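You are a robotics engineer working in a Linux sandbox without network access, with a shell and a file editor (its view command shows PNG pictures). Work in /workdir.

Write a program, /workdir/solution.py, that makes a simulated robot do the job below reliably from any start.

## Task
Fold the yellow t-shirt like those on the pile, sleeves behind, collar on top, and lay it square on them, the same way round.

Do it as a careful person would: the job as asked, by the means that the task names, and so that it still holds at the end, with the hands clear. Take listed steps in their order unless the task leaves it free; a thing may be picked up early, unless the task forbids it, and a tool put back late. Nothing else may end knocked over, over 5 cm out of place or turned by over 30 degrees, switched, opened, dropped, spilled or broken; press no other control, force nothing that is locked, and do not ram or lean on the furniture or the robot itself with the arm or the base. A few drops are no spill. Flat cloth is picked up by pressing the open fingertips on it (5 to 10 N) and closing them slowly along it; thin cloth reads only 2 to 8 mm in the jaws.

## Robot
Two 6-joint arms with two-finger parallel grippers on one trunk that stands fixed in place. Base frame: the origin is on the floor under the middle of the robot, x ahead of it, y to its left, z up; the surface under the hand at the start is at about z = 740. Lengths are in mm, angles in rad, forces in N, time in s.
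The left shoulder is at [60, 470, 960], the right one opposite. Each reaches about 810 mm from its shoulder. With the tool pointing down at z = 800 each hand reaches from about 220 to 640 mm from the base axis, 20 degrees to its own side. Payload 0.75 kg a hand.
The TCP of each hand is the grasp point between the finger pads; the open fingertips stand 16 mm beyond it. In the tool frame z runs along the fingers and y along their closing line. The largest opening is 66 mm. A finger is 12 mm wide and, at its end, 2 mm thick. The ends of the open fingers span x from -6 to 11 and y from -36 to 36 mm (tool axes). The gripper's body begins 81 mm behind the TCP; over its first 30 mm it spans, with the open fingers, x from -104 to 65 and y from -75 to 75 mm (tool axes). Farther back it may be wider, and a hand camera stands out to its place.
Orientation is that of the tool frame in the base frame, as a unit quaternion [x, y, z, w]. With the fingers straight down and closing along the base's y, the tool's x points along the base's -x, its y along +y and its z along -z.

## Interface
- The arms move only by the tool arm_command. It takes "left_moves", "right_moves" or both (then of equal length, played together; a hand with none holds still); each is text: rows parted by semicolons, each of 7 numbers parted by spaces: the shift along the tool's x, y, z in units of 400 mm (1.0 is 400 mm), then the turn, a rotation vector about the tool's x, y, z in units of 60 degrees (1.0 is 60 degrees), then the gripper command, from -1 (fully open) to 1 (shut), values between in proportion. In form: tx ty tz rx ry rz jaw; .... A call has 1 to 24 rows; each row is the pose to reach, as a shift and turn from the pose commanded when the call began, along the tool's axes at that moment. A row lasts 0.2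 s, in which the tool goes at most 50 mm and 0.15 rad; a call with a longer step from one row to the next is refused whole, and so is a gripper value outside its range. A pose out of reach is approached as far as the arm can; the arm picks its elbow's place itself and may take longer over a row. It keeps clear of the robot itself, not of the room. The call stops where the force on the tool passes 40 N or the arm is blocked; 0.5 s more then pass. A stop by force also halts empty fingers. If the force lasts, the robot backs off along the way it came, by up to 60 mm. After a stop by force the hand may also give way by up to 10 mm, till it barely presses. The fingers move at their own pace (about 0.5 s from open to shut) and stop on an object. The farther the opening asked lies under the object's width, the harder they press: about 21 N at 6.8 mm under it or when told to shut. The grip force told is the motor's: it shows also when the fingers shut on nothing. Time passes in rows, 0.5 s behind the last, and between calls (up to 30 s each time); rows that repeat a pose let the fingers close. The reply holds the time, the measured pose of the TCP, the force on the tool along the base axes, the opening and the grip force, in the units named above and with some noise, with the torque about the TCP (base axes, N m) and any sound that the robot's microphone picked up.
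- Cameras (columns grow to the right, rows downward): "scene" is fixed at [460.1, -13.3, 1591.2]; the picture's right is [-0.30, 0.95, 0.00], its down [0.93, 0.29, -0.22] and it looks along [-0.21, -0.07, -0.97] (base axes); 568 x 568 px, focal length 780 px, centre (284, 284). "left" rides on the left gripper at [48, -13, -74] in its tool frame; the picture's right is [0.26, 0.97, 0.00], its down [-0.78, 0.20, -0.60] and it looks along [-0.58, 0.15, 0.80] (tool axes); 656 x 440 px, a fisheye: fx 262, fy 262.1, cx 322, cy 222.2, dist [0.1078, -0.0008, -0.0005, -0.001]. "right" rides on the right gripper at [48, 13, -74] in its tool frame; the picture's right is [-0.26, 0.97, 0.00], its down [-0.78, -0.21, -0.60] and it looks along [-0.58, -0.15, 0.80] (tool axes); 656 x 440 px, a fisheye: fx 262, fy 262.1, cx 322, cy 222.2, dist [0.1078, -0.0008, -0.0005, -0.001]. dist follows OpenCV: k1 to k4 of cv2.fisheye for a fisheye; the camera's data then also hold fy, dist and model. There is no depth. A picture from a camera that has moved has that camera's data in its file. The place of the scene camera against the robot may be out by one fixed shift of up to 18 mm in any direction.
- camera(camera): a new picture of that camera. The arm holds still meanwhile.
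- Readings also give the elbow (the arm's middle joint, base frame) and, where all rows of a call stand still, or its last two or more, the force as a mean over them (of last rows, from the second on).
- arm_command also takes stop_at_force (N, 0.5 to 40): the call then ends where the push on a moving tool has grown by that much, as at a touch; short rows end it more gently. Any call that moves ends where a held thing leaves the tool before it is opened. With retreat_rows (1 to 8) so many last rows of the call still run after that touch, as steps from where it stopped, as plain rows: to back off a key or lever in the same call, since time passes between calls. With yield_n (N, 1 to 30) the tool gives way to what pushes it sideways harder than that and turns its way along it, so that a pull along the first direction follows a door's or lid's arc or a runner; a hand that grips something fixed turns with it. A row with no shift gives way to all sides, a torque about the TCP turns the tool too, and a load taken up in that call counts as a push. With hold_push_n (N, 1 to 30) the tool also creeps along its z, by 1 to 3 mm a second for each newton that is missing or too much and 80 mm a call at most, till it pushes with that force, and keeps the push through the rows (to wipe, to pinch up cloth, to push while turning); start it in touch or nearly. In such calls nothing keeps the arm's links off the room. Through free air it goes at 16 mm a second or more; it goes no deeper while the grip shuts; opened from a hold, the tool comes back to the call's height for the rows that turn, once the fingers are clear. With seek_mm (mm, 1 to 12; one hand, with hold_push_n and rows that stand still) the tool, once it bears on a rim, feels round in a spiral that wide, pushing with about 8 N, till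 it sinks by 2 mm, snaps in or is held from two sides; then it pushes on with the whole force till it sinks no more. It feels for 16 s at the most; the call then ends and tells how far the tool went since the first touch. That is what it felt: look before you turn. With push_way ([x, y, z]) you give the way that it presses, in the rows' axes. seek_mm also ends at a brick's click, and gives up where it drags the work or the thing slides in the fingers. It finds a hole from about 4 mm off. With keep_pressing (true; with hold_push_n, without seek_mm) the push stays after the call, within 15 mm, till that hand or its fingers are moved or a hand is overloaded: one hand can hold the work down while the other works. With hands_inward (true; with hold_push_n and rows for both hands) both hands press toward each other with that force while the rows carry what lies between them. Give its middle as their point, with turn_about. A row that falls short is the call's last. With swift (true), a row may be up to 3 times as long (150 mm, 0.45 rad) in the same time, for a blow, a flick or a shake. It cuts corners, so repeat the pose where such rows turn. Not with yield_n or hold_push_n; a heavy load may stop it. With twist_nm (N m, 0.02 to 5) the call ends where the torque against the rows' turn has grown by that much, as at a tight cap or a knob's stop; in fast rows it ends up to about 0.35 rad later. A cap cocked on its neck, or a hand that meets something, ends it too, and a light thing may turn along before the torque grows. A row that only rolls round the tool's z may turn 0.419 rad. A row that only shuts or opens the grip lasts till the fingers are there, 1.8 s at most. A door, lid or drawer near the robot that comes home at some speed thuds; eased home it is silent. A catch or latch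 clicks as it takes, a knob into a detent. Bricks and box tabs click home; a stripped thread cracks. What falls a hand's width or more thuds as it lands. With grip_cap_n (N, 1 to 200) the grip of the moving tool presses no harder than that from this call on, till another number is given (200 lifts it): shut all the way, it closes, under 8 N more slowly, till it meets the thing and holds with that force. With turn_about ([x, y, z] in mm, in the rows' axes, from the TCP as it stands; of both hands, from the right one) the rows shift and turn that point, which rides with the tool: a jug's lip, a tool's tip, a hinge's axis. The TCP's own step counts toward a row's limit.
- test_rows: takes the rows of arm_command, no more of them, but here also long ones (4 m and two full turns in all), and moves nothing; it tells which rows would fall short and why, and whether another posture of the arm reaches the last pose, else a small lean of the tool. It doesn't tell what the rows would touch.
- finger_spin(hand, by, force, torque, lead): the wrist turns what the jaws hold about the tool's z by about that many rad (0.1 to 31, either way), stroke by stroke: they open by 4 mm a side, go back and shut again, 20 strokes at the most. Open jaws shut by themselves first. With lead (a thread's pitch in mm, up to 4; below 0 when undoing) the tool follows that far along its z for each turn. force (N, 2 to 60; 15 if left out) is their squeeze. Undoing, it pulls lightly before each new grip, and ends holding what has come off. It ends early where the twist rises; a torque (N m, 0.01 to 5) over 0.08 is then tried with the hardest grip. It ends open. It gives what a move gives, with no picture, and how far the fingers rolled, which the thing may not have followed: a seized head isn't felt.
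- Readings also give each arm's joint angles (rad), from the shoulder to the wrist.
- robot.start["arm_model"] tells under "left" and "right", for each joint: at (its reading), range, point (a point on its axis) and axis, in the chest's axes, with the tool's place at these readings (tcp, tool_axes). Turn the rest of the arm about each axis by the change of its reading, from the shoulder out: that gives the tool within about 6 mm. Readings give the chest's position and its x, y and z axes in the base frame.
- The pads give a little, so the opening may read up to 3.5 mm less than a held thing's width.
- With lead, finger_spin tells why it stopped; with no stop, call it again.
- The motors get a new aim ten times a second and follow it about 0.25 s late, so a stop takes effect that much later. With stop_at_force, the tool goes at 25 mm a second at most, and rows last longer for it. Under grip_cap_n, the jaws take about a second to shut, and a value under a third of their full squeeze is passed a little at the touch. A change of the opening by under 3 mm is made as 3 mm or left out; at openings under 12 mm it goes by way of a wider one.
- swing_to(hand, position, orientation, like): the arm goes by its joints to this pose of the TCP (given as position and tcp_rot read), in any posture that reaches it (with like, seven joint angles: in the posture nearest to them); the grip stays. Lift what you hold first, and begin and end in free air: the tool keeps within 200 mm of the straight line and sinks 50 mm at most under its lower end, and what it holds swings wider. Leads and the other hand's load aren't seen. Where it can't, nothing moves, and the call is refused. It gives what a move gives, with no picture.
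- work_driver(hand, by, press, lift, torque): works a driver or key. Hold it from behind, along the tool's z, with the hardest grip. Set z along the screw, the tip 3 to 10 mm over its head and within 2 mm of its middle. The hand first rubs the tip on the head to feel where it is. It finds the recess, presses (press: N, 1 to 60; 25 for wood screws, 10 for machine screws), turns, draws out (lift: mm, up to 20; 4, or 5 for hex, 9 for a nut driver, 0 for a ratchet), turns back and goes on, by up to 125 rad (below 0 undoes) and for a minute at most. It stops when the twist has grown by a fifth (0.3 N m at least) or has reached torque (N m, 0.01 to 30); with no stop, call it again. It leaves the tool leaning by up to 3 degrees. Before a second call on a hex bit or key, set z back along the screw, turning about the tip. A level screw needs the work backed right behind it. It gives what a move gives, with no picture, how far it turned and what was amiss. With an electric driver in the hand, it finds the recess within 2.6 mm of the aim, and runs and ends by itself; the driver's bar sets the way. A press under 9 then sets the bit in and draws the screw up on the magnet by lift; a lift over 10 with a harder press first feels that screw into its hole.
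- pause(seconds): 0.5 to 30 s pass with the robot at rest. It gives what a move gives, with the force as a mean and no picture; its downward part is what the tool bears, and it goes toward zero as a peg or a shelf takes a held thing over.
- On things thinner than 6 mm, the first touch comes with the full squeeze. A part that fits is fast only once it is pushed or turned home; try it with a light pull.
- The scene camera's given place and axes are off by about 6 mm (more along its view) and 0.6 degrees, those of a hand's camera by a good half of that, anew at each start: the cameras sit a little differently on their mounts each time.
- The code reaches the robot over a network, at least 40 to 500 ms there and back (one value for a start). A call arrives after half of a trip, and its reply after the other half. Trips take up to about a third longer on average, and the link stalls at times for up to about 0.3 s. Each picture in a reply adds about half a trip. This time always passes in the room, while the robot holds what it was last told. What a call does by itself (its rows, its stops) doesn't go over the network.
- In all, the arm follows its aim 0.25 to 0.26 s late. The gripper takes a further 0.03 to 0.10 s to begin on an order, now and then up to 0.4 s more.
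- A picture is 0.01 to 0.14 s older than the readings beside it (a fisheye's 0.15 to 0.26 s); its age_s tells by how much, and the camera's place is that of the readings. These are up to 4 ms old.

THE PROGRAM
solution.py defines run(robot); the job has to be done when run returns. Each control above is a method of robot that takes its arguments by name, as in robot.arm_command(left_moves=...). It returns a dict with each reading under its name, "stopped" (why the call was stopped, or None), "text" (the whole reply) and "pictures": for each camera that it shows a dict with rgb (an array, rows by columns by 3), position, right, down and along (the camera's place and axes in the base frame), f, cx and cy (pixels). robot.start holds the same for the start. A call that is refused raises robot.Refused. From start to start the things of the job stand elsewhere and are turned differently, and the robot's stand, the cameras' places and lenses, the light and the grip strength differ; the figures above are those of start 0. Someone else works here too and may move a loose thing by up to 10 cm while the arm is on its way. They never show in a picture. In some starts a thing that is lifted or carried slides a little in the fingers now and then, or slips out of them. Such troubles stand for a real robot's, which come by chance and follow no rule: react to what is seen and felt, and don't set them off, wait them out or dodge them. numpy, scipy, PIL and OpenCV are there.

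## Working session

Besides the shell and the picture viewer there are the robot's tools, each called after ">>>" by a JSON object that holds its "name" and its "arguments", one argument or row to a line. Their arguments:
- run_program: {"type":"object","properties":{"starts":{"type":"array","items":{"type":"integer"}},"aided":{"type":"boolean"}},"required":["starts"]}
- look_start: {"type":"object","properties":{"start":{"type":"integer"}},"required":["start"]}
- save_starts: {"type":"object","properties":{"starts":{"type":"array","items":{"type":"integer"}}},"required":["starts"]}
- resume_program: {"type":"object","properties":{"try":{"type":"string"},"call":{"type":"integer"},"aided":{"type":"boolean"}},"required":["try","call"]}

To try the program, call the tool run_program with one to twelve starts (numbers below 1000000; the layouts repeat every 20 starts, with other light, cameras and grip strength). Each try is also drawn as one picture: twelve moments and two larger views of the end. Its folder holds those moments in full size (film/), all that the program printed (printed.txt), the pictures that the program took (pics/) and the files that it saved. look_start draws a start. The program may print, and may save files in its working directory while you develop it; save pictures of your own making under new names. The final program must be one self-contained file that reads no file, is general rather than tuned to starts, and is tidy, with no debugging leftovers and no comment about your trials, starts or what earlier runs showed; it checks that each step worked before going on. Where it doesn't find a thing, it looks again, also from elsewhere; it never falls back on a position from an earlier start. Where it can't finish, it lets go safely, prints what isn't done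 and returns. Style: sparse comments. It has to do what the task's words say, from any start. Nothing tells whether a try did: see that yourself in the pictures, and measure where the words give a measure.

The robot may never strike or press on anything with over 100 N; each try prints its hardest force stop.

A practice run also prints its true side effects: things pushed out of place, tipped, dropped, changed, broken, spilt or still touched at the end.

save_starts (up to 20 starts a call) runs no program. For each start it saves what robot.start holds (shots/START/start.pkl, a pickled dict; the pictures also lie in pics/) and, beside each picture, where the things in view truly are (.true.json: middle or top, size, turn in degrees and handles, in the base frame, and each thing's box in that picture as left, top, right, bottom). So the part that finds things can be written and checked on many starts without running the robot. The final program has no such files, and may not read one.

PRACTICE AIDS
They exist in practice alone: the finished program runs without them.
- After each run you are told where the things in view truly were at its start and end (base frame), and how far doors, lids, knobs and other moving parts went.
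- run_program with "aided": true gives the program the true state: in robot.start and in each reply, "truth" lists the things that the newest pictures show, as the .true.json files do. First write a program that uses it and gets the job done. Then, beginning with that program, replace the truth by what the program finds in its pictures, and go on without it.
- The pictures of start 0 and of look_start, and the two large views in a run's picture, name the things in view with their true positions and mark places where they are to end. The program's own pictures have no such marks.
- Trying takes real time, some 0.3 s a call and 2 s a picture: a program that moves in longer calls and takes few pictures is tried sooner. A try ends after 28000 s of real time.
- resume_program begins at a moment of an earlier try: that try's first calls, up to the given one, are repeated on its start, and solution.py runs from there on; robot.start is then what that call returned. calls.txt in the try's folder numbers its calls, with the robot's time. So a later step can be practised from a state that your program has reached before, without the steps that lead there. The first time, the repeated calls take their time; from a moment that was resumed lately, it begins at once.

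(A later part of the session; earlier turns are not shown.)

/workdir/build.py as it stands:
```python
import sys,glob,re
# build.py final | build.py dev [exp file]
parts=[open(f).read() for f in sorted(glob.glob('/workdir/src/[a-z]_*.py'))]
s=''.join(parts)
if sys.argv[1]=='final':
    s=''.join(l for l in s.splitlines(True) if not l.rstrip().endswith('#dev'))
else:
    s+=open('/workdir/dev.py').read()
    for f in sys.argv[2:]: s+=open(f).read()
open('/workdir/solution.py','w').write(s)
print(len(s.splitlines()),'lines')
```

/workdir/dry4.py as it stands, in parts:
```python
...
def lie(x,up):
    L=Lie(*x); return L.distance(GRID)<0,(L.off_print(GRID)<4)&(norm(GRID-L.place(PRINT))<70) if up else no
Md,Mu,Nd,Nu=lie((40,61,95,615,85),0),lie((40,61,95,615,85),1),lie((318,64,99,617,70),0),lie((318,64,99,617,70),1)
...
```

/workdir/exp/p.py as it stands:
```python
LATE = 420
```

```bash
cd /workdir && sed -i 's/(L.off_print(GRID)<4)/(L.off_print(GRID).T<4)/' dry4.py && python dry4.py; cut -c1-200 /tmp/mock/log.txt | sed 's/ d\[[^]]*\] F\[[^]]*\]//g' | grep -v "down\|span" | cut -c1-150 | head -120
```

```text
Trouble: the shirt does not lie neatly on the pile
Done: the shirt lies folded on the pile.
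593.8000000000005 220
look 20
   ring share 0.00
   lie [ 270.   -1.   38.  599. -396.] misfit 5.208 shows False up True
[10.8 5s] pinched | l [ 280  440 1190] w3.0 | r [ 446 -275  721] w3.0
[17.4 5s] hangs | l [ 280  440 1190] w3.0 | r [ 290  135 1323] w3.0
look 19
   trail right 458 {'left': array([434.08423962,  79.91626564]), 'right': array([434.08423962,  79.91626564])} False
[35.4 5s] pinched | l [426  88 717] w3.0 | r [ 280 -440 1190] w45.000119999999995
[40.2 5s] hangs | l [ 335 -100 1323] w3.0 | r [ 280 -440 1190] w45.000119999999995
look 18
   trail left 435 {'left': array([414.66026142,  77.04298384]), 'right': array([414.66026142,  77.04298384])} True
[56.0 6s] pinched | l [470 495 930] w3.0 | r [408  67 713] w3.0
[66.0 6s] laid 574 room [340.0, 380.0] | l [568 344 748] w3.0 | r [ 655 -205  748] w3.0
look 17
   ring share 0.00
   lie [ 40.  59.  95. 614.  85.] misfit 0.014 shows False up False
[80.2 6s] pinched | l [326 -54 715] w3.0 | r [ 280 -440 1190] w3.0
[84.4 6s] hangs | l [ 335 -100 1323] w3.0 | r [ 280 -440 1190] w3.0
look 16
   trail left 435 {'left': array([414.66026142,  77.04298384]), 'right': array([414.66026142,  77.04298384])} True
[100.2 6s] pinched | l [470 495 930] w3.0 | r [408  67 713] w3.0
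[110.2 7s] laid 574 room [340.0, 380.0] | l [568 344 748] w3.0 | r [ 655 -205  748] w3.0
look 15
   ring [482. 130.] -35 share 1.00 collar [135.   0.] 0.050
   flat? -35 across -187 187 sleeves -241 182 hem [-36. -56. -35.] top [346. 254. 163.]
   lie [ 40.  59.  95. 614.  85.] misfit 0.012 shows True up True
[124.0 7s] pinched | l [ 280  440 1190] w3.0 | r [325 -74 718] w3.0
[132.0 7s] hangs | l [ 280  440 1190] w3.0 | r [ 290  135 1323] w3.0
look 14
   trail right 458 {'left': array([434.08423962,  79.91626564]), 'right': array([434.08423962,  79.91626564])} True
[146.4 7s] pinched | l [426  88 717] w3.0 | r [ 744 -240  929] w3.0
[156.6 7s] laid 564 room [340.0, 380.0] | l [570 334 748] w3.0 | r [ 655 -205  748] w3.0
look 13
   ring share 0.00
   lie [318.  61.  99. 616.  70.] misfit 0.011 shows False up False
[170.0 8s] pinched | l [ 280  440 1190] w3.0 | r [295 126 713] w3.0
[174.2 8s] hangs | l [ 280  440 1190] w3.0 | r [ 290  135 1323] w3.0
look 12
   trail right 458 {'left': array([434.08423962,  79.91626564]), 'right': array([434.08423962,  79.91626564])} True
[188.6 8s] pinched | l [426  88 717] w3.0 | r [ 744 -240  929] w3.0
[198.8 8s] laid 564 room [340.0, 380.0] | l [570 334 748] w3.0 | r [ 655 -205  748] w3.0
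look 11
   ring [498.  -8.] -129 share 1.00 collar [135.   0.] 0.050
   flat? -129 across -174 110 sleeves -263 227 hem [-201. -101.    3.] top [199. 220. 198.]
   lie [318.  62.  99. 616.  70.] misfit 0.010 shows True up True
[212.6 8s] pinched | l [551 331 717] w3.0 | r [324  14 716] w3.0
[234.8 9s] laid 402 room [465.0, 445.0] | l [283 279 748] w3.0 | r [ 276 -105  748] w3.0
look 10
   ring [429. -31.] -93 share 1.00 collar [135.   0.] 0.050
   flat? -93 across -162 172 sleeves -163 264 hem [-237. -237. -239.] top [199. 220. 200.]
[248.8 9s] pinched | l [571  51 712] w3.0 | r [290  47 716] w3.0
[257.2 9s] halved | l [487 359 750] w3.0 | r [288 159 750] w3.0
look 9
   ring [438. 194.] -45 share 1.00 collar [135.   0.] 0.050
   half? -45 back [-82. -82. -83.] front [154. 154. 154.] near [-171. -251. -251.] far [170. 251. 251.]
  pile [ 420. -480.] 10
   plan [[1.0, -0.82, 0.34, 297.85]] 33
  pile [ 435. -181.] -53
look 8
   ring [438. 194.] -45 share 1.00 collar [135.   0.] 0.050
   half? -45 back [-82. -82. -83.] front [154. 154. 154.] near [-171. -251. -251.] far [170. 251. 251.]
[292.8 11s] pinched | l [319 177 724] w3.0 | r [425  39 713] w3.0
[299.8 11s] hang [[313.0, -133.0, 1146.0], [422.0, -279.0, 1146.0]] | l [ 313 -133 1146] w3.0 | r [ 422 -280 1146] w3.0
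[302.4 11s] turn [[482.0, -8.0, 936.0], [591.0, -155.0, 936.0]] | l [482  -8 936] w3.0 | r [ 590 -155  936] w3.0
[305.4 11s] laid [[300.0, -143.0, 805.0], [408.0, -290.0, 805.0]] | l [ 300 -143  805] w3.0 | r [ 408 -290  805] w3.0
[322.8 11s] packet [ 435. -181.] -53 before [ 435. -181.] -53 | l [ 270  300 1235] w3.0 | r [ 330 -182 1150] w3.0
   FAULT 20
TROUBLE the shirt does not lie neatly on the pile
   SWING 
   SWING 
[336.6 12s] pinched | l [ 421 -127  766] w3.0 | r [ 280 -440 1190] w3.0
   SWING 
   SWING 
  pile [ 435. -181.] -53
   plan [[0.0, 36.46, -0.28, 198.79]] 24
  pile [ 504. -376.] -56
look 7
   ring share 0.00
   lie [ 90.   1. -98. 326.  58.] misfit 2.594 shows False up False
[376.0 14s] pinched | l [379  42 717] w3.0 | r [ 280 -440 1190] w3.0
[380.8 14s] hangs | l [ 335 -100 1323] w3.0 | r [ 280 -440 1190] w3.0
look 6
   trail left 435 {'left': array([414.66026142,  77.04298384]), 'right': array([414.66026142,  77.04298384])} False
[399.4 14s] pinched | l [407  86 717] w3.0 | r [ 280 -440 1190] w3.0
[404.2 14s] hangs | l [ 335 -100 1323] w3.0 | r [ 280 -440 1190] w3.0
look 5
   trail left 435 {'left': array([414.66026142,  77.04298384]), 'right': array([414.66026142,  77.04298384])} True
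[420.0 14s] pinched | l [470 495 930] w3.0 | r [408  67 713] w3.0
[430.0 14s] laid 574 room [340.0, 380.0] | l [568 344 748] w3.0 | r [ 655 -205  748] w3.0
look 4
   ring [498.  -8.] -129 share 1.00 collar [135.   0.] 0.050
   flat? -129 across -174 110 sleeves -263 227 hem [-201. -101.    3.] top [199. 220. 198.]
   lie [318.  62.  99. 616.  70.] misfit 0.010 shows True up True
[444.0 15s] pinched | l [551 331 717] w3.0 | r [324  14 716] w3.0
[466.2 15s] laid 402 room [465.0, 445.0] | l [283 279 748] w3.0 | r [ 276 -105  748] w3.0
look 3
   ring [429. -31.] -93 share 1.00 collar [135.   0.] 0.050
   flat? -93 across -162 172 sleeves -163 264 hem [-237. -237. -239.] top [199. 220. 200.]
[480.2 16s] pinched | l [571  51 712] w3.0 | r [290  47 716] w3.0
[488.6 16s] halved | l [487 359 750] w3.0 | r [288 159 750] w3.0
look 2
   ring [438. 194.] -45 share 1.00 collar [135.   0.] 0.050
   half? -45 back [-82. -82. -83.] front [154. 154. 154.] near [-171. -251. -251.] far [170. 251. 251.]
  pile [ 504. -376.] -56
   plan [[2.0, 4.0, -0.02, 205.23]] 20
  pile [ 394. -203.] -57
look 1
   ring [438. 194.] -45 share 1.00 collar [135.   0.] 0.050
   half? -45 back [-82. -82. -83.] front [154. 154. 154.] near [-171. -251. -251.] far [170. 251. 251.]
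[522.6 18s] pinched | l [319 177 724] w3.0 | r [425  39 713] w3.0
[530.2 18s] hang [[275.0, -147.0, 1146.0], [375.0, -300.0, 1146.0]] | l [ 275 -147 1146] w3.0 | r [ 375 -300 1146] w3.0
[532.8 18s] turn [[451.0, -32.0, 936.0], [551.0, -185.0, 936.0]] | l [451 -32 936] w3.0 | r [ 551 -185  936] w3.0
[535.8 18s] laid [[261.0, -157.0, 805.0], [361.0, -309.0, 805.0]] | l [ 261 -157  805] w3.0 | r [ 361 -309  805] w3.0
[553.0 18s] packet [ 394. -203.] -57 before [ 394. -203.] -57 | l [ 270  300 1235] w3.0 | r [ 330 -203 1150] w3.0
   FAULT 0
   plan [[0.0, -15.35, -0.15, 105.81], [3.0, -41.82, 0.03, 199.42]] 39
  pile [ 456. -290.] -35
   plan [[3.0, -42.27, 0.04, 198.45]] 20
  pile [ 420. -480.] 10
[593.8 21s] packet [ 420. -480.] 10 before [ 420. -480.] 10 | l [ 270  300 1235] w3.0 | r [ 330 -480 1150] w3.0
```

```bash
cd /workdir && python build.py dev exp/p.py
```

```text
1435 lines
```

>>> {"name": "run_program", "arguments": {
  "starts": [40,41,42,43,44,45,46,47,48,49,50,51],
  "aided": true
}}

```text
start 40: the program ran to its end; ended at 503 s after 237 calls; force stops 0; side effects: none; picture: runs/053_start40/film.png
truly, at the start (base frame, mm): yellow t-shirt middle [479.0, -2.0, 775.0], its own corners (two of the hem, then the upper outer ends) [[399.0, -7.0, 742.0], [472.0, 20.0, 741.0], [508.0, -98.0, 741.0], [410.0, 63.0, 743.0]], the middle of its top edge [578.0, -42.0, 742.0], 17% lying open
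truly, at the end (base frame, mm): yellow t-shirt middle [590.0, 2.0, 752.0], its own corners (two of the hem, then the upper outer ends) [[399.0, -2.0, 742.0], [649.0, -223.0, 743.0], [657.0, -211.0, 742.0], [599.0, 275.0, 741.0]], the middle of its top edge [533.0, 18.0, 742.0], 37% lying open; folded yellow t-shirt middle [491.0, -426.0, 771.0], turned -102.0 degrees
Trouble: the shirt is not halved evenly
Trouble: late
Not done: the shirt does not lie neatly folded on the pile.

start 41: the program ran to its end; ended at 454 s after 239 calls; force stops 0; side effects: none; picture: runs/053_start41/film.png
truly, at the start (base frame, mm): yellow t-shirt middle [465.0, -5.0, 775.0], its own corners (two of the hem, then the upper outer ends) [[389.0, -34.0, 742.0], [452.0, 14.0, 741.0], [520.0, -89.0, 741.0], [380.0, 37.0, 743.0]], the middle of its top edge [571.0, -15.0, 742.0], 17% lying open; folded yellow t-shirt middle [398.0, -517.0, 771.0], turned -108.0 degrees; folded yellow t-shirt middle [408.0, -516.0, 750.0], turned -111.0 degrees
truly, at the end (base frame, mm): yellow t-shirt middle [468.0, 176.0, 751.0], its own corners (two of the hem, then the upper outer ends) [[583.0, 226.0, 742.0], [445.0, 35.0, 745.0], [385.0, 47.0, 741.0], [598.0, 315.0, 745.0]], the middle of its top edge [554.0, 73.0, 755.0], 47% lying open; folded yellow t-shirt middle [398.0, -517.0, 771.0], turned -108.0 degrees; folded yellow t-shirt middle [408.0, -516.0, 750.0], turned -111.0 degrees
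Trouble: the shirt is not halved evenly
Trouble: late
Not done: the shirt does not lie neatly folded on the pile.

start 42: the program ran to its end; ended at 403 s after 220 calls; force stops 0; side effects: none; picture: runs/053_start42/film.png
truly, at the start (base frame, mm): yellow t-shirt middle [393.0, -13.0, 775.0], its own corners (two of the hem, then the upper outer ends) [[313.0, -20.0, 742.0], [385.0, 9.0, 741.0], [424.0, -108.0, 741.0], [323.0, 51.0, 743.0]], the middle of its top edge [492.0, -51.0, 742.0], 17% lying open; folded yellow t-shirt middle [425.0, -337.0, 771.0], turned -100.0 degrees; folded yellow t-shirt middle [435.0, -341.0, 750.0], turned -103.0 degrees
truly, at the end (base frame, mm): yellow t-shirt middle [409.0, -331.0, 793.0], its own corners (two of the hem, then the upper outer ends) [[479.0, -384.0, 783.0], [529.0, -425.0, 785.0], [467.0, -304.0, 790.0], [365.0, -366.0, 782.0]], the middle of its top edge [531.0, -342.0, 789.0], 28% lying open
Trouble: the shirt does not lie neatly on the pile
Trouble: late
Not done: the shirt does not lie neatly folded on the pile.

start 43: the program ran to its end; ended at 510 s after 250 calls; force stops 0; side effects: none; picture: runs/053_start43/film.png
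truly, at the start (base frame, mm): yellow t-shirt middle [466.0, 107.0, 775.0], its own corners (two of the hem, then the upper outer ends) [[388.0, 126.0, 742.0], [466.0, 130.0, 741.0], [464.0, 6.0, 741.0], [421.0, 189.0, 743.0]], the middle of its top edge [548.0, 38.0, 742.0], 17% lying open; folded yellow t-shirt middle [399.0, -302.0, 771.0], turned -104.0 degrees; folded yellow t-shirt middle [409.0, -304.0, 750.0], turned -107.0 degrees
truly, at the end (base frame, mm): yellow t-shirt middle [384.0, -314.0, 793.0], its own corners (two of the hem, then the upper outer ends) [[493.0, -341.0, 783.0], [497.0, -392.0, 783.0], [435.0, -288.0, 791.0], [350.0, -356.0, 787.0]], the middle of its top edge [496.0, -342.0, 792.0], 27% lying open; folded yellow t-shirt middle [401.0, -321.0, 771.0], turned -108.0 degrees; folded yellow t-shirt middle [403.0, -328.0, 750.0], turned -108.0 degrees
Done: the shirt lies folded on the pile.

start 44: the program ran to its end; ended at 512 s after 263 calls; force stops 0; side effects: none; picture: runs/053_start44/film.png
truly, at the start (base frame, mm): yellow t-shirt middle [544.0, 57.0, 775.0], its own corners (two of the hem, then the upper outer ends) [[467.0, 81.0, 742.0], [545.0, 80.0, 741.0], [535.0, -43.0, 741.0], [504.0, 142.0, 743.0]], the middle of its top edge [621.0, -17.0, 742.0], 17% lying open; folded yellow t-shirt middle [466.0, -347.0, 771.0], turned -94.0 degrees; folded yellow t-shirt middle [475.0, -347.0, 750.0], turned -96.0 degrees
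truly, at the end (base frame, mm): yellow t-shirt middle [447.0, -341.0, 795.0], its own corners (two of the hem, then the upper outer ends) [[554.0, -372.0, 783.0], [535.0, -384.0, 793.0], [473.0, -421.0, 804.0], [436.0, -378.0, 782.0]], the middle of its top edge [562.0, -338.0, 789.0], 28% lying open; folded yellow t-shirt middle [462.0, -332.0, 771.0], turned -97.0 degrees; folded yellow t-shirt middle [462.0, -343.0, 750.0], turned -100.0 degrees
Done: the shirt lies folded on the pile.

start 45: the program ran to its end; ended at 439 s after 242 calls; force stops 0; side effects: none; picture: runs/053_start45/film.png
truly, at the start (base frame, mm): yellow t-shirt middle [447.0, 14.0, 775.0], its own corners (two of the hem, then the upper outer ends) [[366.0, 9.0, 742.0], [439.0, 36.0, 741.0], [474.0, -82.0, 741.0], [378.0, 80.0, 743.0]], the middle of its top edge [545.0, -27.0, 742.0], 17% lying open
truly, at the end (base frame, mm): yellow t-shirt middle [501.0, 40.0, 748.0], its own corners (two of the hem, then the upper outer ends) [[406.0, 89.0, 749.0], [559.0, 331.0, 748.0], [279.0, 120.0, 741.0], [651.0, -179.0, 745.0]], the middle of its top edge [425.0, -123.0, 742.0], 61% lying open; folded yellow t-shirt middle [479.0, -408.0, 771.0], turned -99.0 degrees
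Trouble: late
Not done: the shirt does not lie neatly folded on the pile.

start 46: the program ran to its end; ended at 387 s after 220 calls; force stops 0; side effects: none; picture: runs/053_start46/film.png
truly, at the start (base frame, mm): yellow t-shirt middle [463.0, 68.0, 775.0], its own corners (two of the hem, then the upper outer ends) [[389.0, 100.0, 742.0], [466.0, 90.0, 741.0], [444.0, -31.0, 741.0], [431.0, 157.0, 743.0]], the middle of its top edge [532.0, -14.0, 742.0], 17% lying open; folded yellow t-shirt middle [417.0, -376.0, 771.0], turned -101.0 degrees; folded yellow t-shirt middle [427.0, -379.0, 750.0], turned -104.0 degrees
truly, at the end (base frame, mm): yellow t-shirt middle [404.0, -373.0, 799.0], its own corners (two of the hem, then the upper outer ends) [[495.0, -416.0, 783.0], [465.0, -411.0, 790.0], [416.0, -464.0, 798.0], [396.0, -376.0, 782.0]], the middle of its top edge [515.0, -388.0, 791.0], 27% lying open; folded yellow t-shirt middle [410.0, -363.0, 771.0], turned -103.0 degrees; folded yellow t-shirt middle [417.0, -367.0, 750.0], turned -102.0 degrees
Done: the shirt lies folded on the pile.

start 47: the program ran to its end; ended at 493 s after 223 calls; force stops 0; side effects: none; picture: runs/053_start47/film.png
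truly, at the start (base frame, mm): yellow t-shirt middle [430.0, -3.0, 775.0], its own corners (two of the hem, then the upper outer ends) [[350.0, -15.0, 742.0], [421.0, 18.0, 741.0], [465.0, -97.0, 741.0], [356.0, 56.0, 743.0]], the middle of its top edge [531.0, -36.0, 742.0], 17% lying open; folded yellow t-shirt middle [391.0, -498.0, 771.0], turned -81.0 degrees; folded yellow t-shirt middle [402.0, -486.0, 750.0], turned -84.0 degrees
truly, at the end (base frame, mm): yellow t-shirt middle [513.0, 43.0, 746.0], its own corners (two of the hem, then the upper outer ends) [[449.0, 104.0, 742.0], [595.0, 336.0, 748.0], [270.0, 129.0, 746.0], [667.0, -211.0, 741.0]], the middle of its top edge [407.0, -117.0, 742.0], 70% lying open; folded yellow t-shirt middle [391.0, -498.0, 771.0], turned -81.0 degrees; folded yellow t-shirt middle [402.0, -486.0, 750.0], turned -84.0 degrees
Trouble: late
Not done: the shirt does not lie neatly folded on the pile.

start 48: the program ran to its end; ended at 438 s after 217 calls; force stops 0; side effects: none; picture: runs/053_start48/film.png
truly, at the start (base frame, mm): yellow t-shirt middle [528.0, 79.0, 775.0], its own corners (two of the hem, then the upper outer ends) [[450.0, 98.0, 742.0], [528.0, 103.0, 741.0], [527.0, -21.0, 741.0], [482.0, 162.0, 743.0]], the middle of its top edge [610.0, 12.0, 742.0], 17% lying open; folded yellow t-shirt middle [498.0, -317.0, 771.0], turned -96.0 degrees; folded yellow t-shirt middle [508.0, -319.0, 750.0], turned -98.0 degrees
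truly, at the end (base frame, mm): yellow t-shirt middle [486.0, -323.0, 795.0], its own corners (two of the hem, then the upper outer ends) [[552.0, -348.0, 783.0], [551.0, -392.0, 787.0], [526.0, -423.0, 787.0], [474.0, -361.0, 782.0]], the middle of its top edge [613.0, -317.0, 786.0], 28% lying open; folded yellow t-shirt middle [496.0, -305.0, 771.0], turned -99.0 degrees; folded yellow t-shirt middle [496.0, -315.0, 750.0], turned -101.0 degrees
Done: the shirt lies folded on the pile.

start 49: the program ran to its end; ended at 449 s after 250 calls; force stops 0; side effects: none; picture: runs/053_start49/film.png
truly, at the start (base frame, mm): yellow t-shirt middle [482.0, 53.0, 775.0], its own corners (two of the hem, then the upper outer ends) [[402.0, 61.0, 742.0], [479.0, 76.0, 741.0], [494.0, -47.0, 741.0], [425.0, 128.0, 743.0]], the middle of its top edge [572.0, -4.0, 742.0], 17% lying open; folded yellow t-shirt middle [521.0, -379.0, 771.0], turned -106.0 degrees; folded yellow t-shirt middle [531.0, -380.0, 750.0], turned -108.0 degrees
truly, at the end (base frame, mm): yellow t-shirt middle [457.0, 185.0, 748.0], its own corners (two of the hem, then the upper outer ends) [[600.0, 223.0, 742.0], [449.0, -14.0, 742.0], [364.0, 40.0, 745.0], [567.0, 321.0, 741.0]], the middle of its top edge [527.0, 111.0, 746.0], 50% lying open; folded yellow t-shirt middle [521.0, -379.0, 771.0], turned -106.0 degrees
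Trouble: an arm did not get to its place
Trouble: an arm did not get to its place
Trouble: the shirt is not halved evenly
Trouble: late
Not done: the shirt does not lie neatly folded on the pile.

start 50: the program ran to its end; ended at 462 s after 259 calls; force stops 2, the hardest at 54 N; side effects: none; picture: runs/053_start50/film.png
truly, at the start (base frame, mm): yellow t-shirt middle [401.0, -36.0, 775.0], its own corners (two of the hem, then the upper outer ends) [[323.0, -14.0, 742.0], [401.0, -13.0, 741.0], [395.0, -136.0, 741.0], [358.0, 48.0, 743.0]], the middle of its top edge [480.0, -107.0, 742.0], 17% lying open; folded yellow t-shirt middle [469.0, -354.0, 771.0], turned -71.0 degrees; folded yellow t-shirt middle [478.0, -341.0, 750.0], turned -74.0 degrees
truly, at the end (base frame, mm): yellow t-shirt middle [428.0, -348.0, 798.0], its own corners (two of the hem, then the upper outer ends) [[451.0, -422.0, 787.0], [376.0, -328.0, 796.0], [496.0, -295.0, 790.0], [434.0, -399.0, 782.0]], the middle of its top edge [567.0, -311.0, 783.0], 25% lying open
Trouble: the fingers hold nothing
Trouble: the shirt does not lie neatly on the pile
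Trouble: late
Not done: the shirt does not lie neatly folded on the pile.

start 51: the program ran to its end; ended at 457 s after 244 calls; force stops 0; side effects: none; picture: runs/053_start51/film.png
truly, at the start (base frame, mm): yellow t-shirt middle [450.0, 88.0, 775.0], its own corners (two of the hem, then the upper outer ends) [[371.0, 105.0, 742.0], [449.0, 111.0, 741.0], [451.0, -12.0, 741.0], [402.0, 169.0, 743.0]], the middle of its top edge [533.0, 22.0, 742.0], 17% lying open; folded yellow t-shirt middle [416.0, -292.0, 771.0], turned -92.0 degrees; folded yellow t-shirt middle [425.0, -291.0, 750.0], turned -95.0 degrees
truly, at the end (base frame, mm): yellow t-shirt middle [534.0, 71.0, 746.0], its own corners (two of the hem, then the upper outer ends) [[595.0, 288.0, 763.0], [394.0, 106.0, 756.0], [645.0, -169.0, 746.0], [330.0, 137.0, 742.0]], the middle of its top edge [476.0, -97.0, 742.0], 54% lying open
Trouble: the shirt is not halved evenly
Trouble: late
Not done: the shirt does not lie neatly folded on the pile.
```

```bash
cd /workdir && ls && wc -l src/*.py && ls runs | tail -15 && grep -E "flat\?|half\?|packet|FAULT|TROUBLE|ODD|lie" runs/053_*/log.txt | cut -c1-220 | head -150
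```

```text
build.py
cal2.py
cmp.py
dev.py
dry.py
dry2.py
dry3.py
dry4.py
ends.py
err.py
exp
fin.py
mkres.py
mock.py
mock6.py
mockr.py
mont.py
old
pics
prep.py
pstat.py
recs.py
runs
shots
show.py
solution.py
src
stages.py
start0
t1.py
t10.py
t11.py
t12.py
t13.py
t14.py
t15.py
t2.py
t3.py
t4.py
t5.py
t6.py
t7.py
t8.py
t9.py
tools.py
v
  117 src/a_base.py
  144 src/b_cam.py
  144 src/c_arms.py
  124 src/d_map.py
  120 src/e_shape.py
  170 src/f_hands.py
  164 src/g_pile.py
  341 src/h_job.py
 1324 total
050_start28
051_start28
052_start28
053_start40
053_start41
053_start42
053_start43
053_start44
053_start45
053_start46
053_start47
053_start48
053_start49
053_start50
053_start51
runs/053_start40/log.txt:   lie [270.  -1. 138. 569.  68.] misfit 2.454 shows False up True
runs/053_start40/log.txt:   lie [ 90.   1.  72. 597. 362.] misfit 1.458 shows False up False
runs/053_start40/log.txt:   lie [ 44.  48. 101. 608.  95.] misfit 0.049 shows True up True
runs/053_start40/log.txt:   flat? -129 across -178 110 sleeves -265 246 hem [-231. -126.   -0.] top [204. 216. 197.]
runs/053_start40/log.txt:   lie [311.  78.  94. 631.  50.] misfit 0.070 shows True up True
runs/053_start40/log.txt:   flat? -91 across -149 169 sleeves -153 261 hem [-240. -224. -215.] top [210. 229. 212.]
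runs/053_start40/log.txt:   half? -51 back [ -87. -101. -110.] front [133. 151. 129.] near [-153. -184. -170.] far [202. 228. 162.]
runs/053_start40/log.txt:TROUBLE the shirt is not halved evenly
runs/053_start40/log.txt:   flat? -52 across -134 181 sleeves -182 233 hem [ -2. -18. -32.] top [217. 234. 205.]
runs/053_start40/log.txt:   lie [   5.   16. -134.  375.  259.] misfit 0.157 shows True up True
runs/053_start40/log.txt:TROUBLE late
runs/053_start41/log.txt:   lie [270.  -1. 154. 533.  78.] misfit 2.162 shows False up True
runs/053_start41/log.txt:   lie [309.  50.  98. 624.  53.] misfit 0.085 shows False up False
runs/053_start41/log.txt:   lie [315.  54. 102. 623.  83.] misfit 0.087 shows True up True
runs/053_start41/log.txt:   lie [ 80. 105. -90. 284.  55.] misfit 0.132 shows True up True
runs/053_start41/log.txt:   lie [230.  -1.  99. 626.  63.] misfit 0.132 shows False up True
runs/053_start41/log.txt:   lie [118.  67. -92. 274.  98.] misfit 0.178 shows True up True
runs/053_start41/log.txt:   flat? -128 across -169 98 sleeves -260 263 hem [-219. -102.   10.] top [212. 229. 218.]
runs/053_start41/log.txt:   lie [318.  70. 100. 623.  51.] misfit 0.072 shows True up True
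runs/053_start41/log.txt:   flat? -91 across -155 164 sleeves -161 256 hem [-228. -217. -213.] top [218. 237. 219.]
runs/053_start41/log.txt:   half? -52 back [ -87. -101. -110.] front [144. 158. 136.] near [-166. -182. -194.] far [189. 212. 160.]
runs/053_start41/log.txt:TROUBLE the shirt is not halved evenly
runs/053_start41/log.txt:   flat? -51 across -146 155 sleeves -189 213 hem [ -3. -19. -23.] top [220. 239. 211.]
runs/053_start41/log.txt:TROUBLE late
runs/053_start42/log.txt:   lie [270.  -1. 137. 480.  48.] misfit 2.278 shows False up True
runs/053_start42/log.txt:   lie [ 41.  77. 102. 621.  85.] misfit 0.053 shows True up True
runs/053_start42/log.txt:   flat? -133 across -175 121 sleeves -273 249 hem [-191. -108.  -11.] top [203. 213. 194.]
runs/053_start42/log.txt:   lie [320.  72.  99. 638.  61.] misfit 0.066 shows True up True
runs/053_start42/log.txt:   flat? -94 across -163 171 sleeves -164 272 hem [-237. -241. -248.] top [202. 213. 201.]
runs/053_start42/log.txt:   half? -48 back [-79. -87. -91.] front [166. 159. 149.] near [-166. -189. -193.] far [174. 228. 184.]
runs/053_start42/log.txt:   half? -48 back [-79. -87. -89.] front [167. 159. 149.] near [-166. -189. -189.] far [178. 228. 183.]
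runs/053_start42/log.txt:[352.6 2188s] packet [ 418. -149.] -33 before [ 414. -152.] -34 | l [ 271  299 1235] d[ 1 -1  0] F[ 3 -3  4] w0.0 | r [ 333 -150 1141] d[ 3  2 -9] F[8 8 5] w0.0
runs/053_start42/log.txt:   packet: ring [-40.   3.] 5 collar [93. 16.] box [-139.  -99.] [122. 109.]
runs/053_start42/log.txt:   FAULT 6
runs/053_start42/log.txt:TROUBLE the shirt does not lie neatly on the pile
runs/053_start42/log.txt:TROUBLE late
runs/053_start43/log.txt:   lie [270.  -1. 122. 577. 149.] misfit 1.951 shows False up True
runs/053_start43/log.txt:   lie [ 44.  46. 104. 612. 104.] misfit 0.098 shows False up False
runs/053_start43/log.txt:   lie [ 42.  64.  98. 625.  84.] misfit 0.072 shows True up True
runs/053_start43/log.txt:   flat? -130 across -181 119 sleeves -270 252 hem [-215. -117.  -11.] top [207. 211. 198.]
runs/053_start43/log.txt:   lie [318.  81. 100. 640.  57.] misfit 0.071 shows True up True
runs/053_start43/log.txt:   flat? -95 across -177 164 sleeves -174 268 hem [-241. -242. -251.] top [207. 210. 201.]
runs/053_start43/log.txt:   half? -46 back [-80. -81. -84.] front [152. 153. 152.] near [-176. -214. -205.] far [183. 224. 187.]
runs/053_start43/log.txt:   half? -45 back [-81. -81. -84.] front [152. 153. 153.] near [-176. -212. -205.] far [188. 224. 186.]
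runs/053_start43/log.txt:[455.1 2668s] packet [ 408. -145.] -37 before [ 411. -148.] -40 | l [ 271  300 1234] d[ 1 -1  0] F[ 3 -2  2] w0.0 | r [ 334 -146 1143] d[ 4  2 -7] F[10 11 12] w0.0
runs/053_start43/log.txt:   packet: ring [-35.   4.] 1 collar [101.  14.] box [-132. -101.] [117. 100.]
runs/053_start43/log.txt:   FAULT 0
runs/053_start43/log.txt:[510.2 2831s] packet [ 391. -322.] -19 before [ 392. -322.] -19 | l [ 271  299 1234] d[ 0 -1 -1] F[ 3 -3  3] w0.0 | r [ 335 -322 1148] d[ 5  0 -2] F[8 4 6] w0.0
runs/053_start43/log.txt:   packet: ring [-33.   6.] -2 collar [101.   9.] box [-125. -103.] [120. 104.]
runs/053_start43/log.txt:   FAULT 0
runs/053_start44/log.txt:   lie [270.  -1. 130. 650. 133.] misfit 2.011 shows False up True
runs/053_start44/log.txt:   lie [229.   3. 101. 639.  33.] misfit 0.105 shows True up False
runs/053_start44/log.txt:   lie [ 90.   1. 108. 685.  60.] misfit 0.354 shows False up False
runs/053_start44/log.txt:   lie [323.  65.  99. 623.  66.] misfit 0.067 shows False up False
runs/053_start44/log.txt:   lie [320.  57. 100. 619.  57.] misfit 0.072 shows True up True
runs/053_start44/log.txt:   flat? -95 across -154 162 sleeves -147 262 hem [-218. -239. -258.] top [201. 211. 198.]
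runs/053_start44/log.txt:   half? -40 back [-85. -82. -72.] front [166. 171. 168.] near [-153. -163. -169.] far [176. 203. 196.]
runs/053_start44/log.txt:   half? -40 back [-86. -83. -73.] front [166. 170. 168.] near [-155. -163. -169.] far [175. 203. 197.]
runs/053_start44/log.txt:[467.7 2777s] packet [ 395. -202.] -49 before [ 398. -195.] -52 | l [ 270  299 1232] d[ 0 -1 -3] F[ 2 -2  4] w0.0 | r [ 335 -192 1143] d[ 5  3 -6] F[ 9 10  9] w0.0
runs/053_start44/log.txt:   packet: ring [-43.   6.] 7 collar [87.  9.] box [-132. -116.] [123.  96.]
runs/053_start44/log.txt:   FAULT 0
runs/053_start44/log.txt:[511.9 2883s] packet [ 462. -336.] -10 before [ 452. -334.] -8 | l [ 271  298 1232] d[ 1 -2 -3] F[ 2 -2  4] w0.0 | r [ 334 -334 1147] d[ 5 -1 -3] F[9 4 6] w0.0
runs/053_start44/log.txt:   packet: ring [-47.  10.] 8 collar [87. 18.] box [-130. -106.] [121. 104.]
runs/053_start44/log.txt:   FAULT 3
runs/053_start45/log.txt:   lie [270.  -1. 140. 537.  92.] misfit 2.132 shows False up True
runs/053_start45/log.txt:   lie [270.  -1. -81. 311. 401.] misfit 0.929 shows False up True
runs/053_start45/log.txt:   lie [132.   4.  92. 663.  65.] misfit 0.232 shows False up True
runs/053_start45/log.txt:   lie [307.  51. 104. 646.  74.] misfit 0.243 shows True up True
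runs/053_start45/log.txt:   lie [ 92.  -3. 103. 651.  64.] misfit 0.196 shows False up True
runs/053_start45/log.txt:   lie [316.  61.  97. 626.  94.] misfit 0.058 shows False up False
runs/053_start45/log.txt:TROUBLE late
runs/053_start46/log.txt:   lie [270.  -1. 115. 575. 106.] misfit 1.965 shows False up True
runs/053_start46/log.txt:   lie [ 37.  53. 103. 623.  95.] misfit 0.067 shows True up True
runs/053_start46/log.txt:   flat? -132 across -176 135 sleeves -267 262 hem [-215. -121.  -21.] top [195. 203. 190.]
runs/053_start46/log.txt:   lie [318.  75.  98. 627.  61.] misfit 0.053 shows True up True
runs/053_start46/log.txt:   flat? -95 across -155 160 sleeves -145 257 hem [-252. -255. -260.] top [197. 198. 189.]
runs/053_start46/log.txt:   half? -47 back [-84. -89. -90.] front [157. 158. 155.] near [-165. -179. -173.] far [183. 218. 162.]
runs/053_start46/log.txt:   half? -48 back [-84. -90. -91.] front [159. 161. 153.] near [-167. -177. -180.] far [181. 212. 161.]
runs/053_start46/log.txt:[332.8 1945s] packet [ 408. -157.] -32 before [ 412. -155.] -32 | l [ 271  301 1232] d[ 1  1 -2] F[ 3 -2  5] w0.0 | r [ 334 -152 1142] d[ 4  3 -7] F[9 9 7] w0.0
runs/053_start46/log.txt:   packet: ring [-35.  -3.] -0 collar [99. -2.] box [-118. -108.] [132.  99.]
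runs/053_start46/log.txt:   FAULT 0
runs/053_start46/log.txt:[386.9 2109s] packet [ 405. -373.] -11 before [ 407. -373.] -13 | l [ 271  302 1233] d[ 1  2 -1] F[ 2 -2  1] w0.0 | r [ 334 -375 1146] d[ 4 -2 -3] F[8 2 5] w0.0
runs/053_start46/log.txt:   packet: ring [-29.   3.] -2 collar [105.   0.] box [-116. -104.] [137. 103.]
runs/053_start46/log.txt:   FAULT 4
runs/053_start47/log.txt:   lie [270.  -1. 144. 522.  76.] misfit 2.212 shows False up True
runs/053_start47/log.txt:   lie [270.  -1. -85. 356. 372.] misfit 0.469 shows False up True
runs/053_start47/log.txt:   lie [ 45.  33.  99. 636. 101.] misfit 0.085 shows True up True
runs/053_start47/log.txt:   lie [ 43.  60. 101. 609.  98.] misfit 0.057 shows False up False
runs/053_start47/log.txt:   lie [ 40.  54.  98. 622.  76.] misfit 0.055 shows True up True
runs/053_start47/log.txt:   flat? -132 across -175 140 sleeves -263 257 hem [-225. -131.  -28.] top [197. 208. 196.]
runs/053_start47/log.txt:TROUBLE late
runs/053_start48/log.txt:   lie [270.  -1. -54. 437.  20.] misfit 2.121 shows False up True
runs/053_start48/log.txt:   lie [311.  -9. 100. 652.  59.] misfit 0.185 shows False up False
runs/053_start48/log.txt:   flat? -129 across -173 113 sleeves -267 247 hem [-209. -112.   -5.] top [201. 220. 215.]
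runs/053_start48/log.txt:   lie [319.  72.  99. 617.  60.] misfit 0.063 shows True up True
runs/053_start48/log.txt:   flat? -93 across -165 163 sleeves -167 268 hem [-216. -228. -235.] top [211. 223. 217.]
runs/053_start48/log.txt:   half? -49 back [-90. -95. -99.] front [140. 142. 141.] near [-165. -183. -179.] far [175. 216. 203.]
runs/053_start48/log.txt:   half? -49 back [-90. -95. -99.] front [138. 141. 143.] near [-165. -183. -179.] far [175. 216. 203.]
runs/053_start48/log.txt:[389.9 2194s] packet [ 386. -200.] -45 before [ 392. -194.] -47 | l [ 272  300 1230] d[ 2  0 -4] F[ 2 -2  5] w0.0 | r [ 333 -194 1144] d[ 3  0 -6] F[9 8 8] w0.0
runs/053_start48/log.txt:   packet: ring [-16.   0.] 3 collar [118.   6.] box [-122. -113.] [129.  94.]
runs/053_start48/log.txt:   FAULT 0
runs/053_start48/log.txt:[438.1 2338s] packet [ 485. -320.] -7 before [ 485. -319.] -8 | l [ 271  301 1231] d[ 1  0 -4] F[ 2 -3  4] w0.0 | r [ 335 -320 1147] d[ 5 -1 -2] F[8 4 7] w0.0
runs/053_start48/log.txt:   packet: ring [-17.   3.] 2 collar [119.   4.] box [-122. -110.] [129. 104.]
runs/053_start48/log.txt:   FAULT 1
runs/053_start49/log.txt:   lie [270.  -1. 131. 581. 114.] misfit 2.370 shows False up True
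runs/053_start49/log.txt:   lie [ 270.   -1. -101.  334.  415.] misfit 0.687 shows False up True
runs/053_start49/log.txt:   lie [ 41.  49.  96. 632.  67.] misfit 0.083 shows True up True
runs/053_start49/log.txt:   lie [290.  -4.  99. 643.  48.] misfit 0.117 shows True up True
runs/053_start49/log.txt:   lie [319.  42.  99. 626.  56.] misfit 0.061 shows True up True
runs/053_start49/log.txt:   flat? -96 across -153 158 sleeves -151 244 hem [-229. -244. -258.] top [193. 198. 187.]
runs/053_start49/log.txt:   ODD None {'left hand out of reach, approached as far as the arm can': 'row 11 (row 11: the arm would meet the other arm; short by 14.0 mm and 0.0 rad)'}
runs/053_start49/log.txt:   ODD None {'left hand out of reach, approached as far as the arm can': 'row 1 (row 1: the arm would meet the other arm; short by 14.0 mm and 0.0 rad)'}
runs/053_start49/log.txt:TROUBLE an arm did not get to its place
runs/053_start49/log.txt:   flat? -96 across -154 158 sleeves -154 243 hem [-230. -243. -258.] top [196. 198. 186.]
runs/053_start49/log.txt:   ODD None {'left hand out of reach, approached as far as the arm can': 'row 2 (row 2: the arm would meet the other arm; short by 13.0 mm and 0.0 rad)'}
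runs/053_start49/log.txt:   ODD None {'left hand out of reach, approached as far as the arm can': 'row 1 (row 1: the arm would meet the other arm; short by 6.0 mm and 0.0 rad)'}
runs/053_start49/log.txt:   ODD None {'right hand out of reach, approached as far as the arm can': 'row 1 (row 1: the arm would meet the other arm; short by 23.0 mm and 0.0 rad)'}
runs/053_start49/log.txt:TROUBLE an arm did not get to its place
runs/053_start49/log.txt:   flat? -97 across -160 157 sleeves -157 241 hem [-226. -242. -257.] top [197. 201. 188.]
runs/053_start49/log.txt:   half? -46 back [-70. -79. -85.] front [184. 173. 154.] near [-170. -194. -160.] far [172. 202. 176.]
runs/053_start49/log.txt:TROUBLE the shirt is not halved evenly
runs/053_start49/log.txt:   flat? -44 across -68 143 sleeves -197 203 hem [12.  2.  4.] top [261. 253. 234.]
runs/053_start49/log.txt:TROUBLE late
runs/053_start50/log.txt:   lie [270.  -1. 116. 515.  -9.] misfit 2.172 shows False up True
runs/053_start50/log.txt:   lie [  90.    1. -101.  336.  395.] misfit 0.675 shows False up False
runs/053_start50/log.txt:   lie [ 45.  59.  99. 616.  74.] misfit 0.066 shows True up True
runs/053_start50/log.txt:   lie [318.  53.  97. 622.  52.] misfit 0.081 shows True up True
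runs/053_start50/log.txt:   flat? -93 across -174 161 sleeves -168 270 hem [-205. -231. -248.] top [204. 214. 203.]
runs/053_start50/log.txt:   lie [ 89. 157. -88. 271.  58.] misfit 0.074 shows True up True
runs/053_start50/log.txt:   ODD stopped in row 5 (left hand): the force on the tool passed its limit at 54 N (the readings {'stopped in row 5 (left hand)': 'the force on the tool passed its limit at 54 N (the readings ar
runs/053_start50/log.txt:   ODD stopped in row 5 (left hand): the force on the tool passed its limit at 48 N (the readings {'stopped in row 5 (left hand)': 'the force on the tool passed its limit at 48 N (the readings ar
runs/053_start50/log.txt:TROUBLE the fingers hold nothing
runs/053_start50/log.txt:   flat? -92 across -169 168 sleeves -165 270 hem [-213. -228. -238.] top [205. 216. 207.]
runs/053_start50/log.txt:   half? -47 back [-77. -89. -98.] front [158. 146. 135.] near [-166. -195. -163.] far [183. 224. 199.]
runs/053_start50/log.txt:   half? -48 back [ -77.  -92. -100.] front [158. 145. 134.] near [-166. -194. -174.] far [181. 223. 194.]
runs/053_start50/log.txt:[424.4 2791s] packet [ 403. -147.] -28 before [ 415. -153.] -33 | l [ 266  298 1239] d[-4 -2  4] F[ 3 -2  4] w0.0 | r [ 335 -151 1140] d[ 5  2 -9] F[8 8 7] w0.0
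runs/053_start50/log.txt:   packet: ring [-38.   4.] 7 collar [96. 11.] box [-158.  -99.] [102.  99.]
runs/053_start50/log.txt:   FAULT 25
runs/053_start50/log.txt:TROUBLE the shirt does not lie neatly on the pile
runs/053_start50/log.txt:TROUBLE late
runs/053_start51/log.txt:   lie [270.  -1. -57. 350.  40.] misfit 2.178 shows False up True
runs/053_start51/log.txt:   lie [ 90.   2. -95. 355. 351.] misfit 0.436 shows False up False
runs/053_start51/log.txt:   lie [ 91.  -0.  98. 649.  26.] misfit 0.266 shows False up True
runs/053_start51/log.txt:   lie [308.  -6.  99. 629.  36.] misfit 0.076 shows True up True
runs/053_start51/log.txt:   flat? -90 across -183 192 sleeves -185 217 hem [-226. -245. -242.] top [209. 205. 190.]
runs/053_start51/log.txt:   half? -40 back [-76. -60. -41.] front [177. 200. 191.] near [-178. -217. -194.] far [187. 217. 166.]
runs/053_start51/log.txt:TROUBLE the shirt is not halved evenly
runs/053_start51/log.txt:   flat? -40 across -165 -83 sleeves -217 219 hem [ 1. 24. 44.] top [255. 282. 269.]
runs/053_start51/log.txt:   lie [ 193.   18. -137.  390.  258.] misfit 0.170 shows True up False
runs/053_start51/log.txt:TROUBLE late
```

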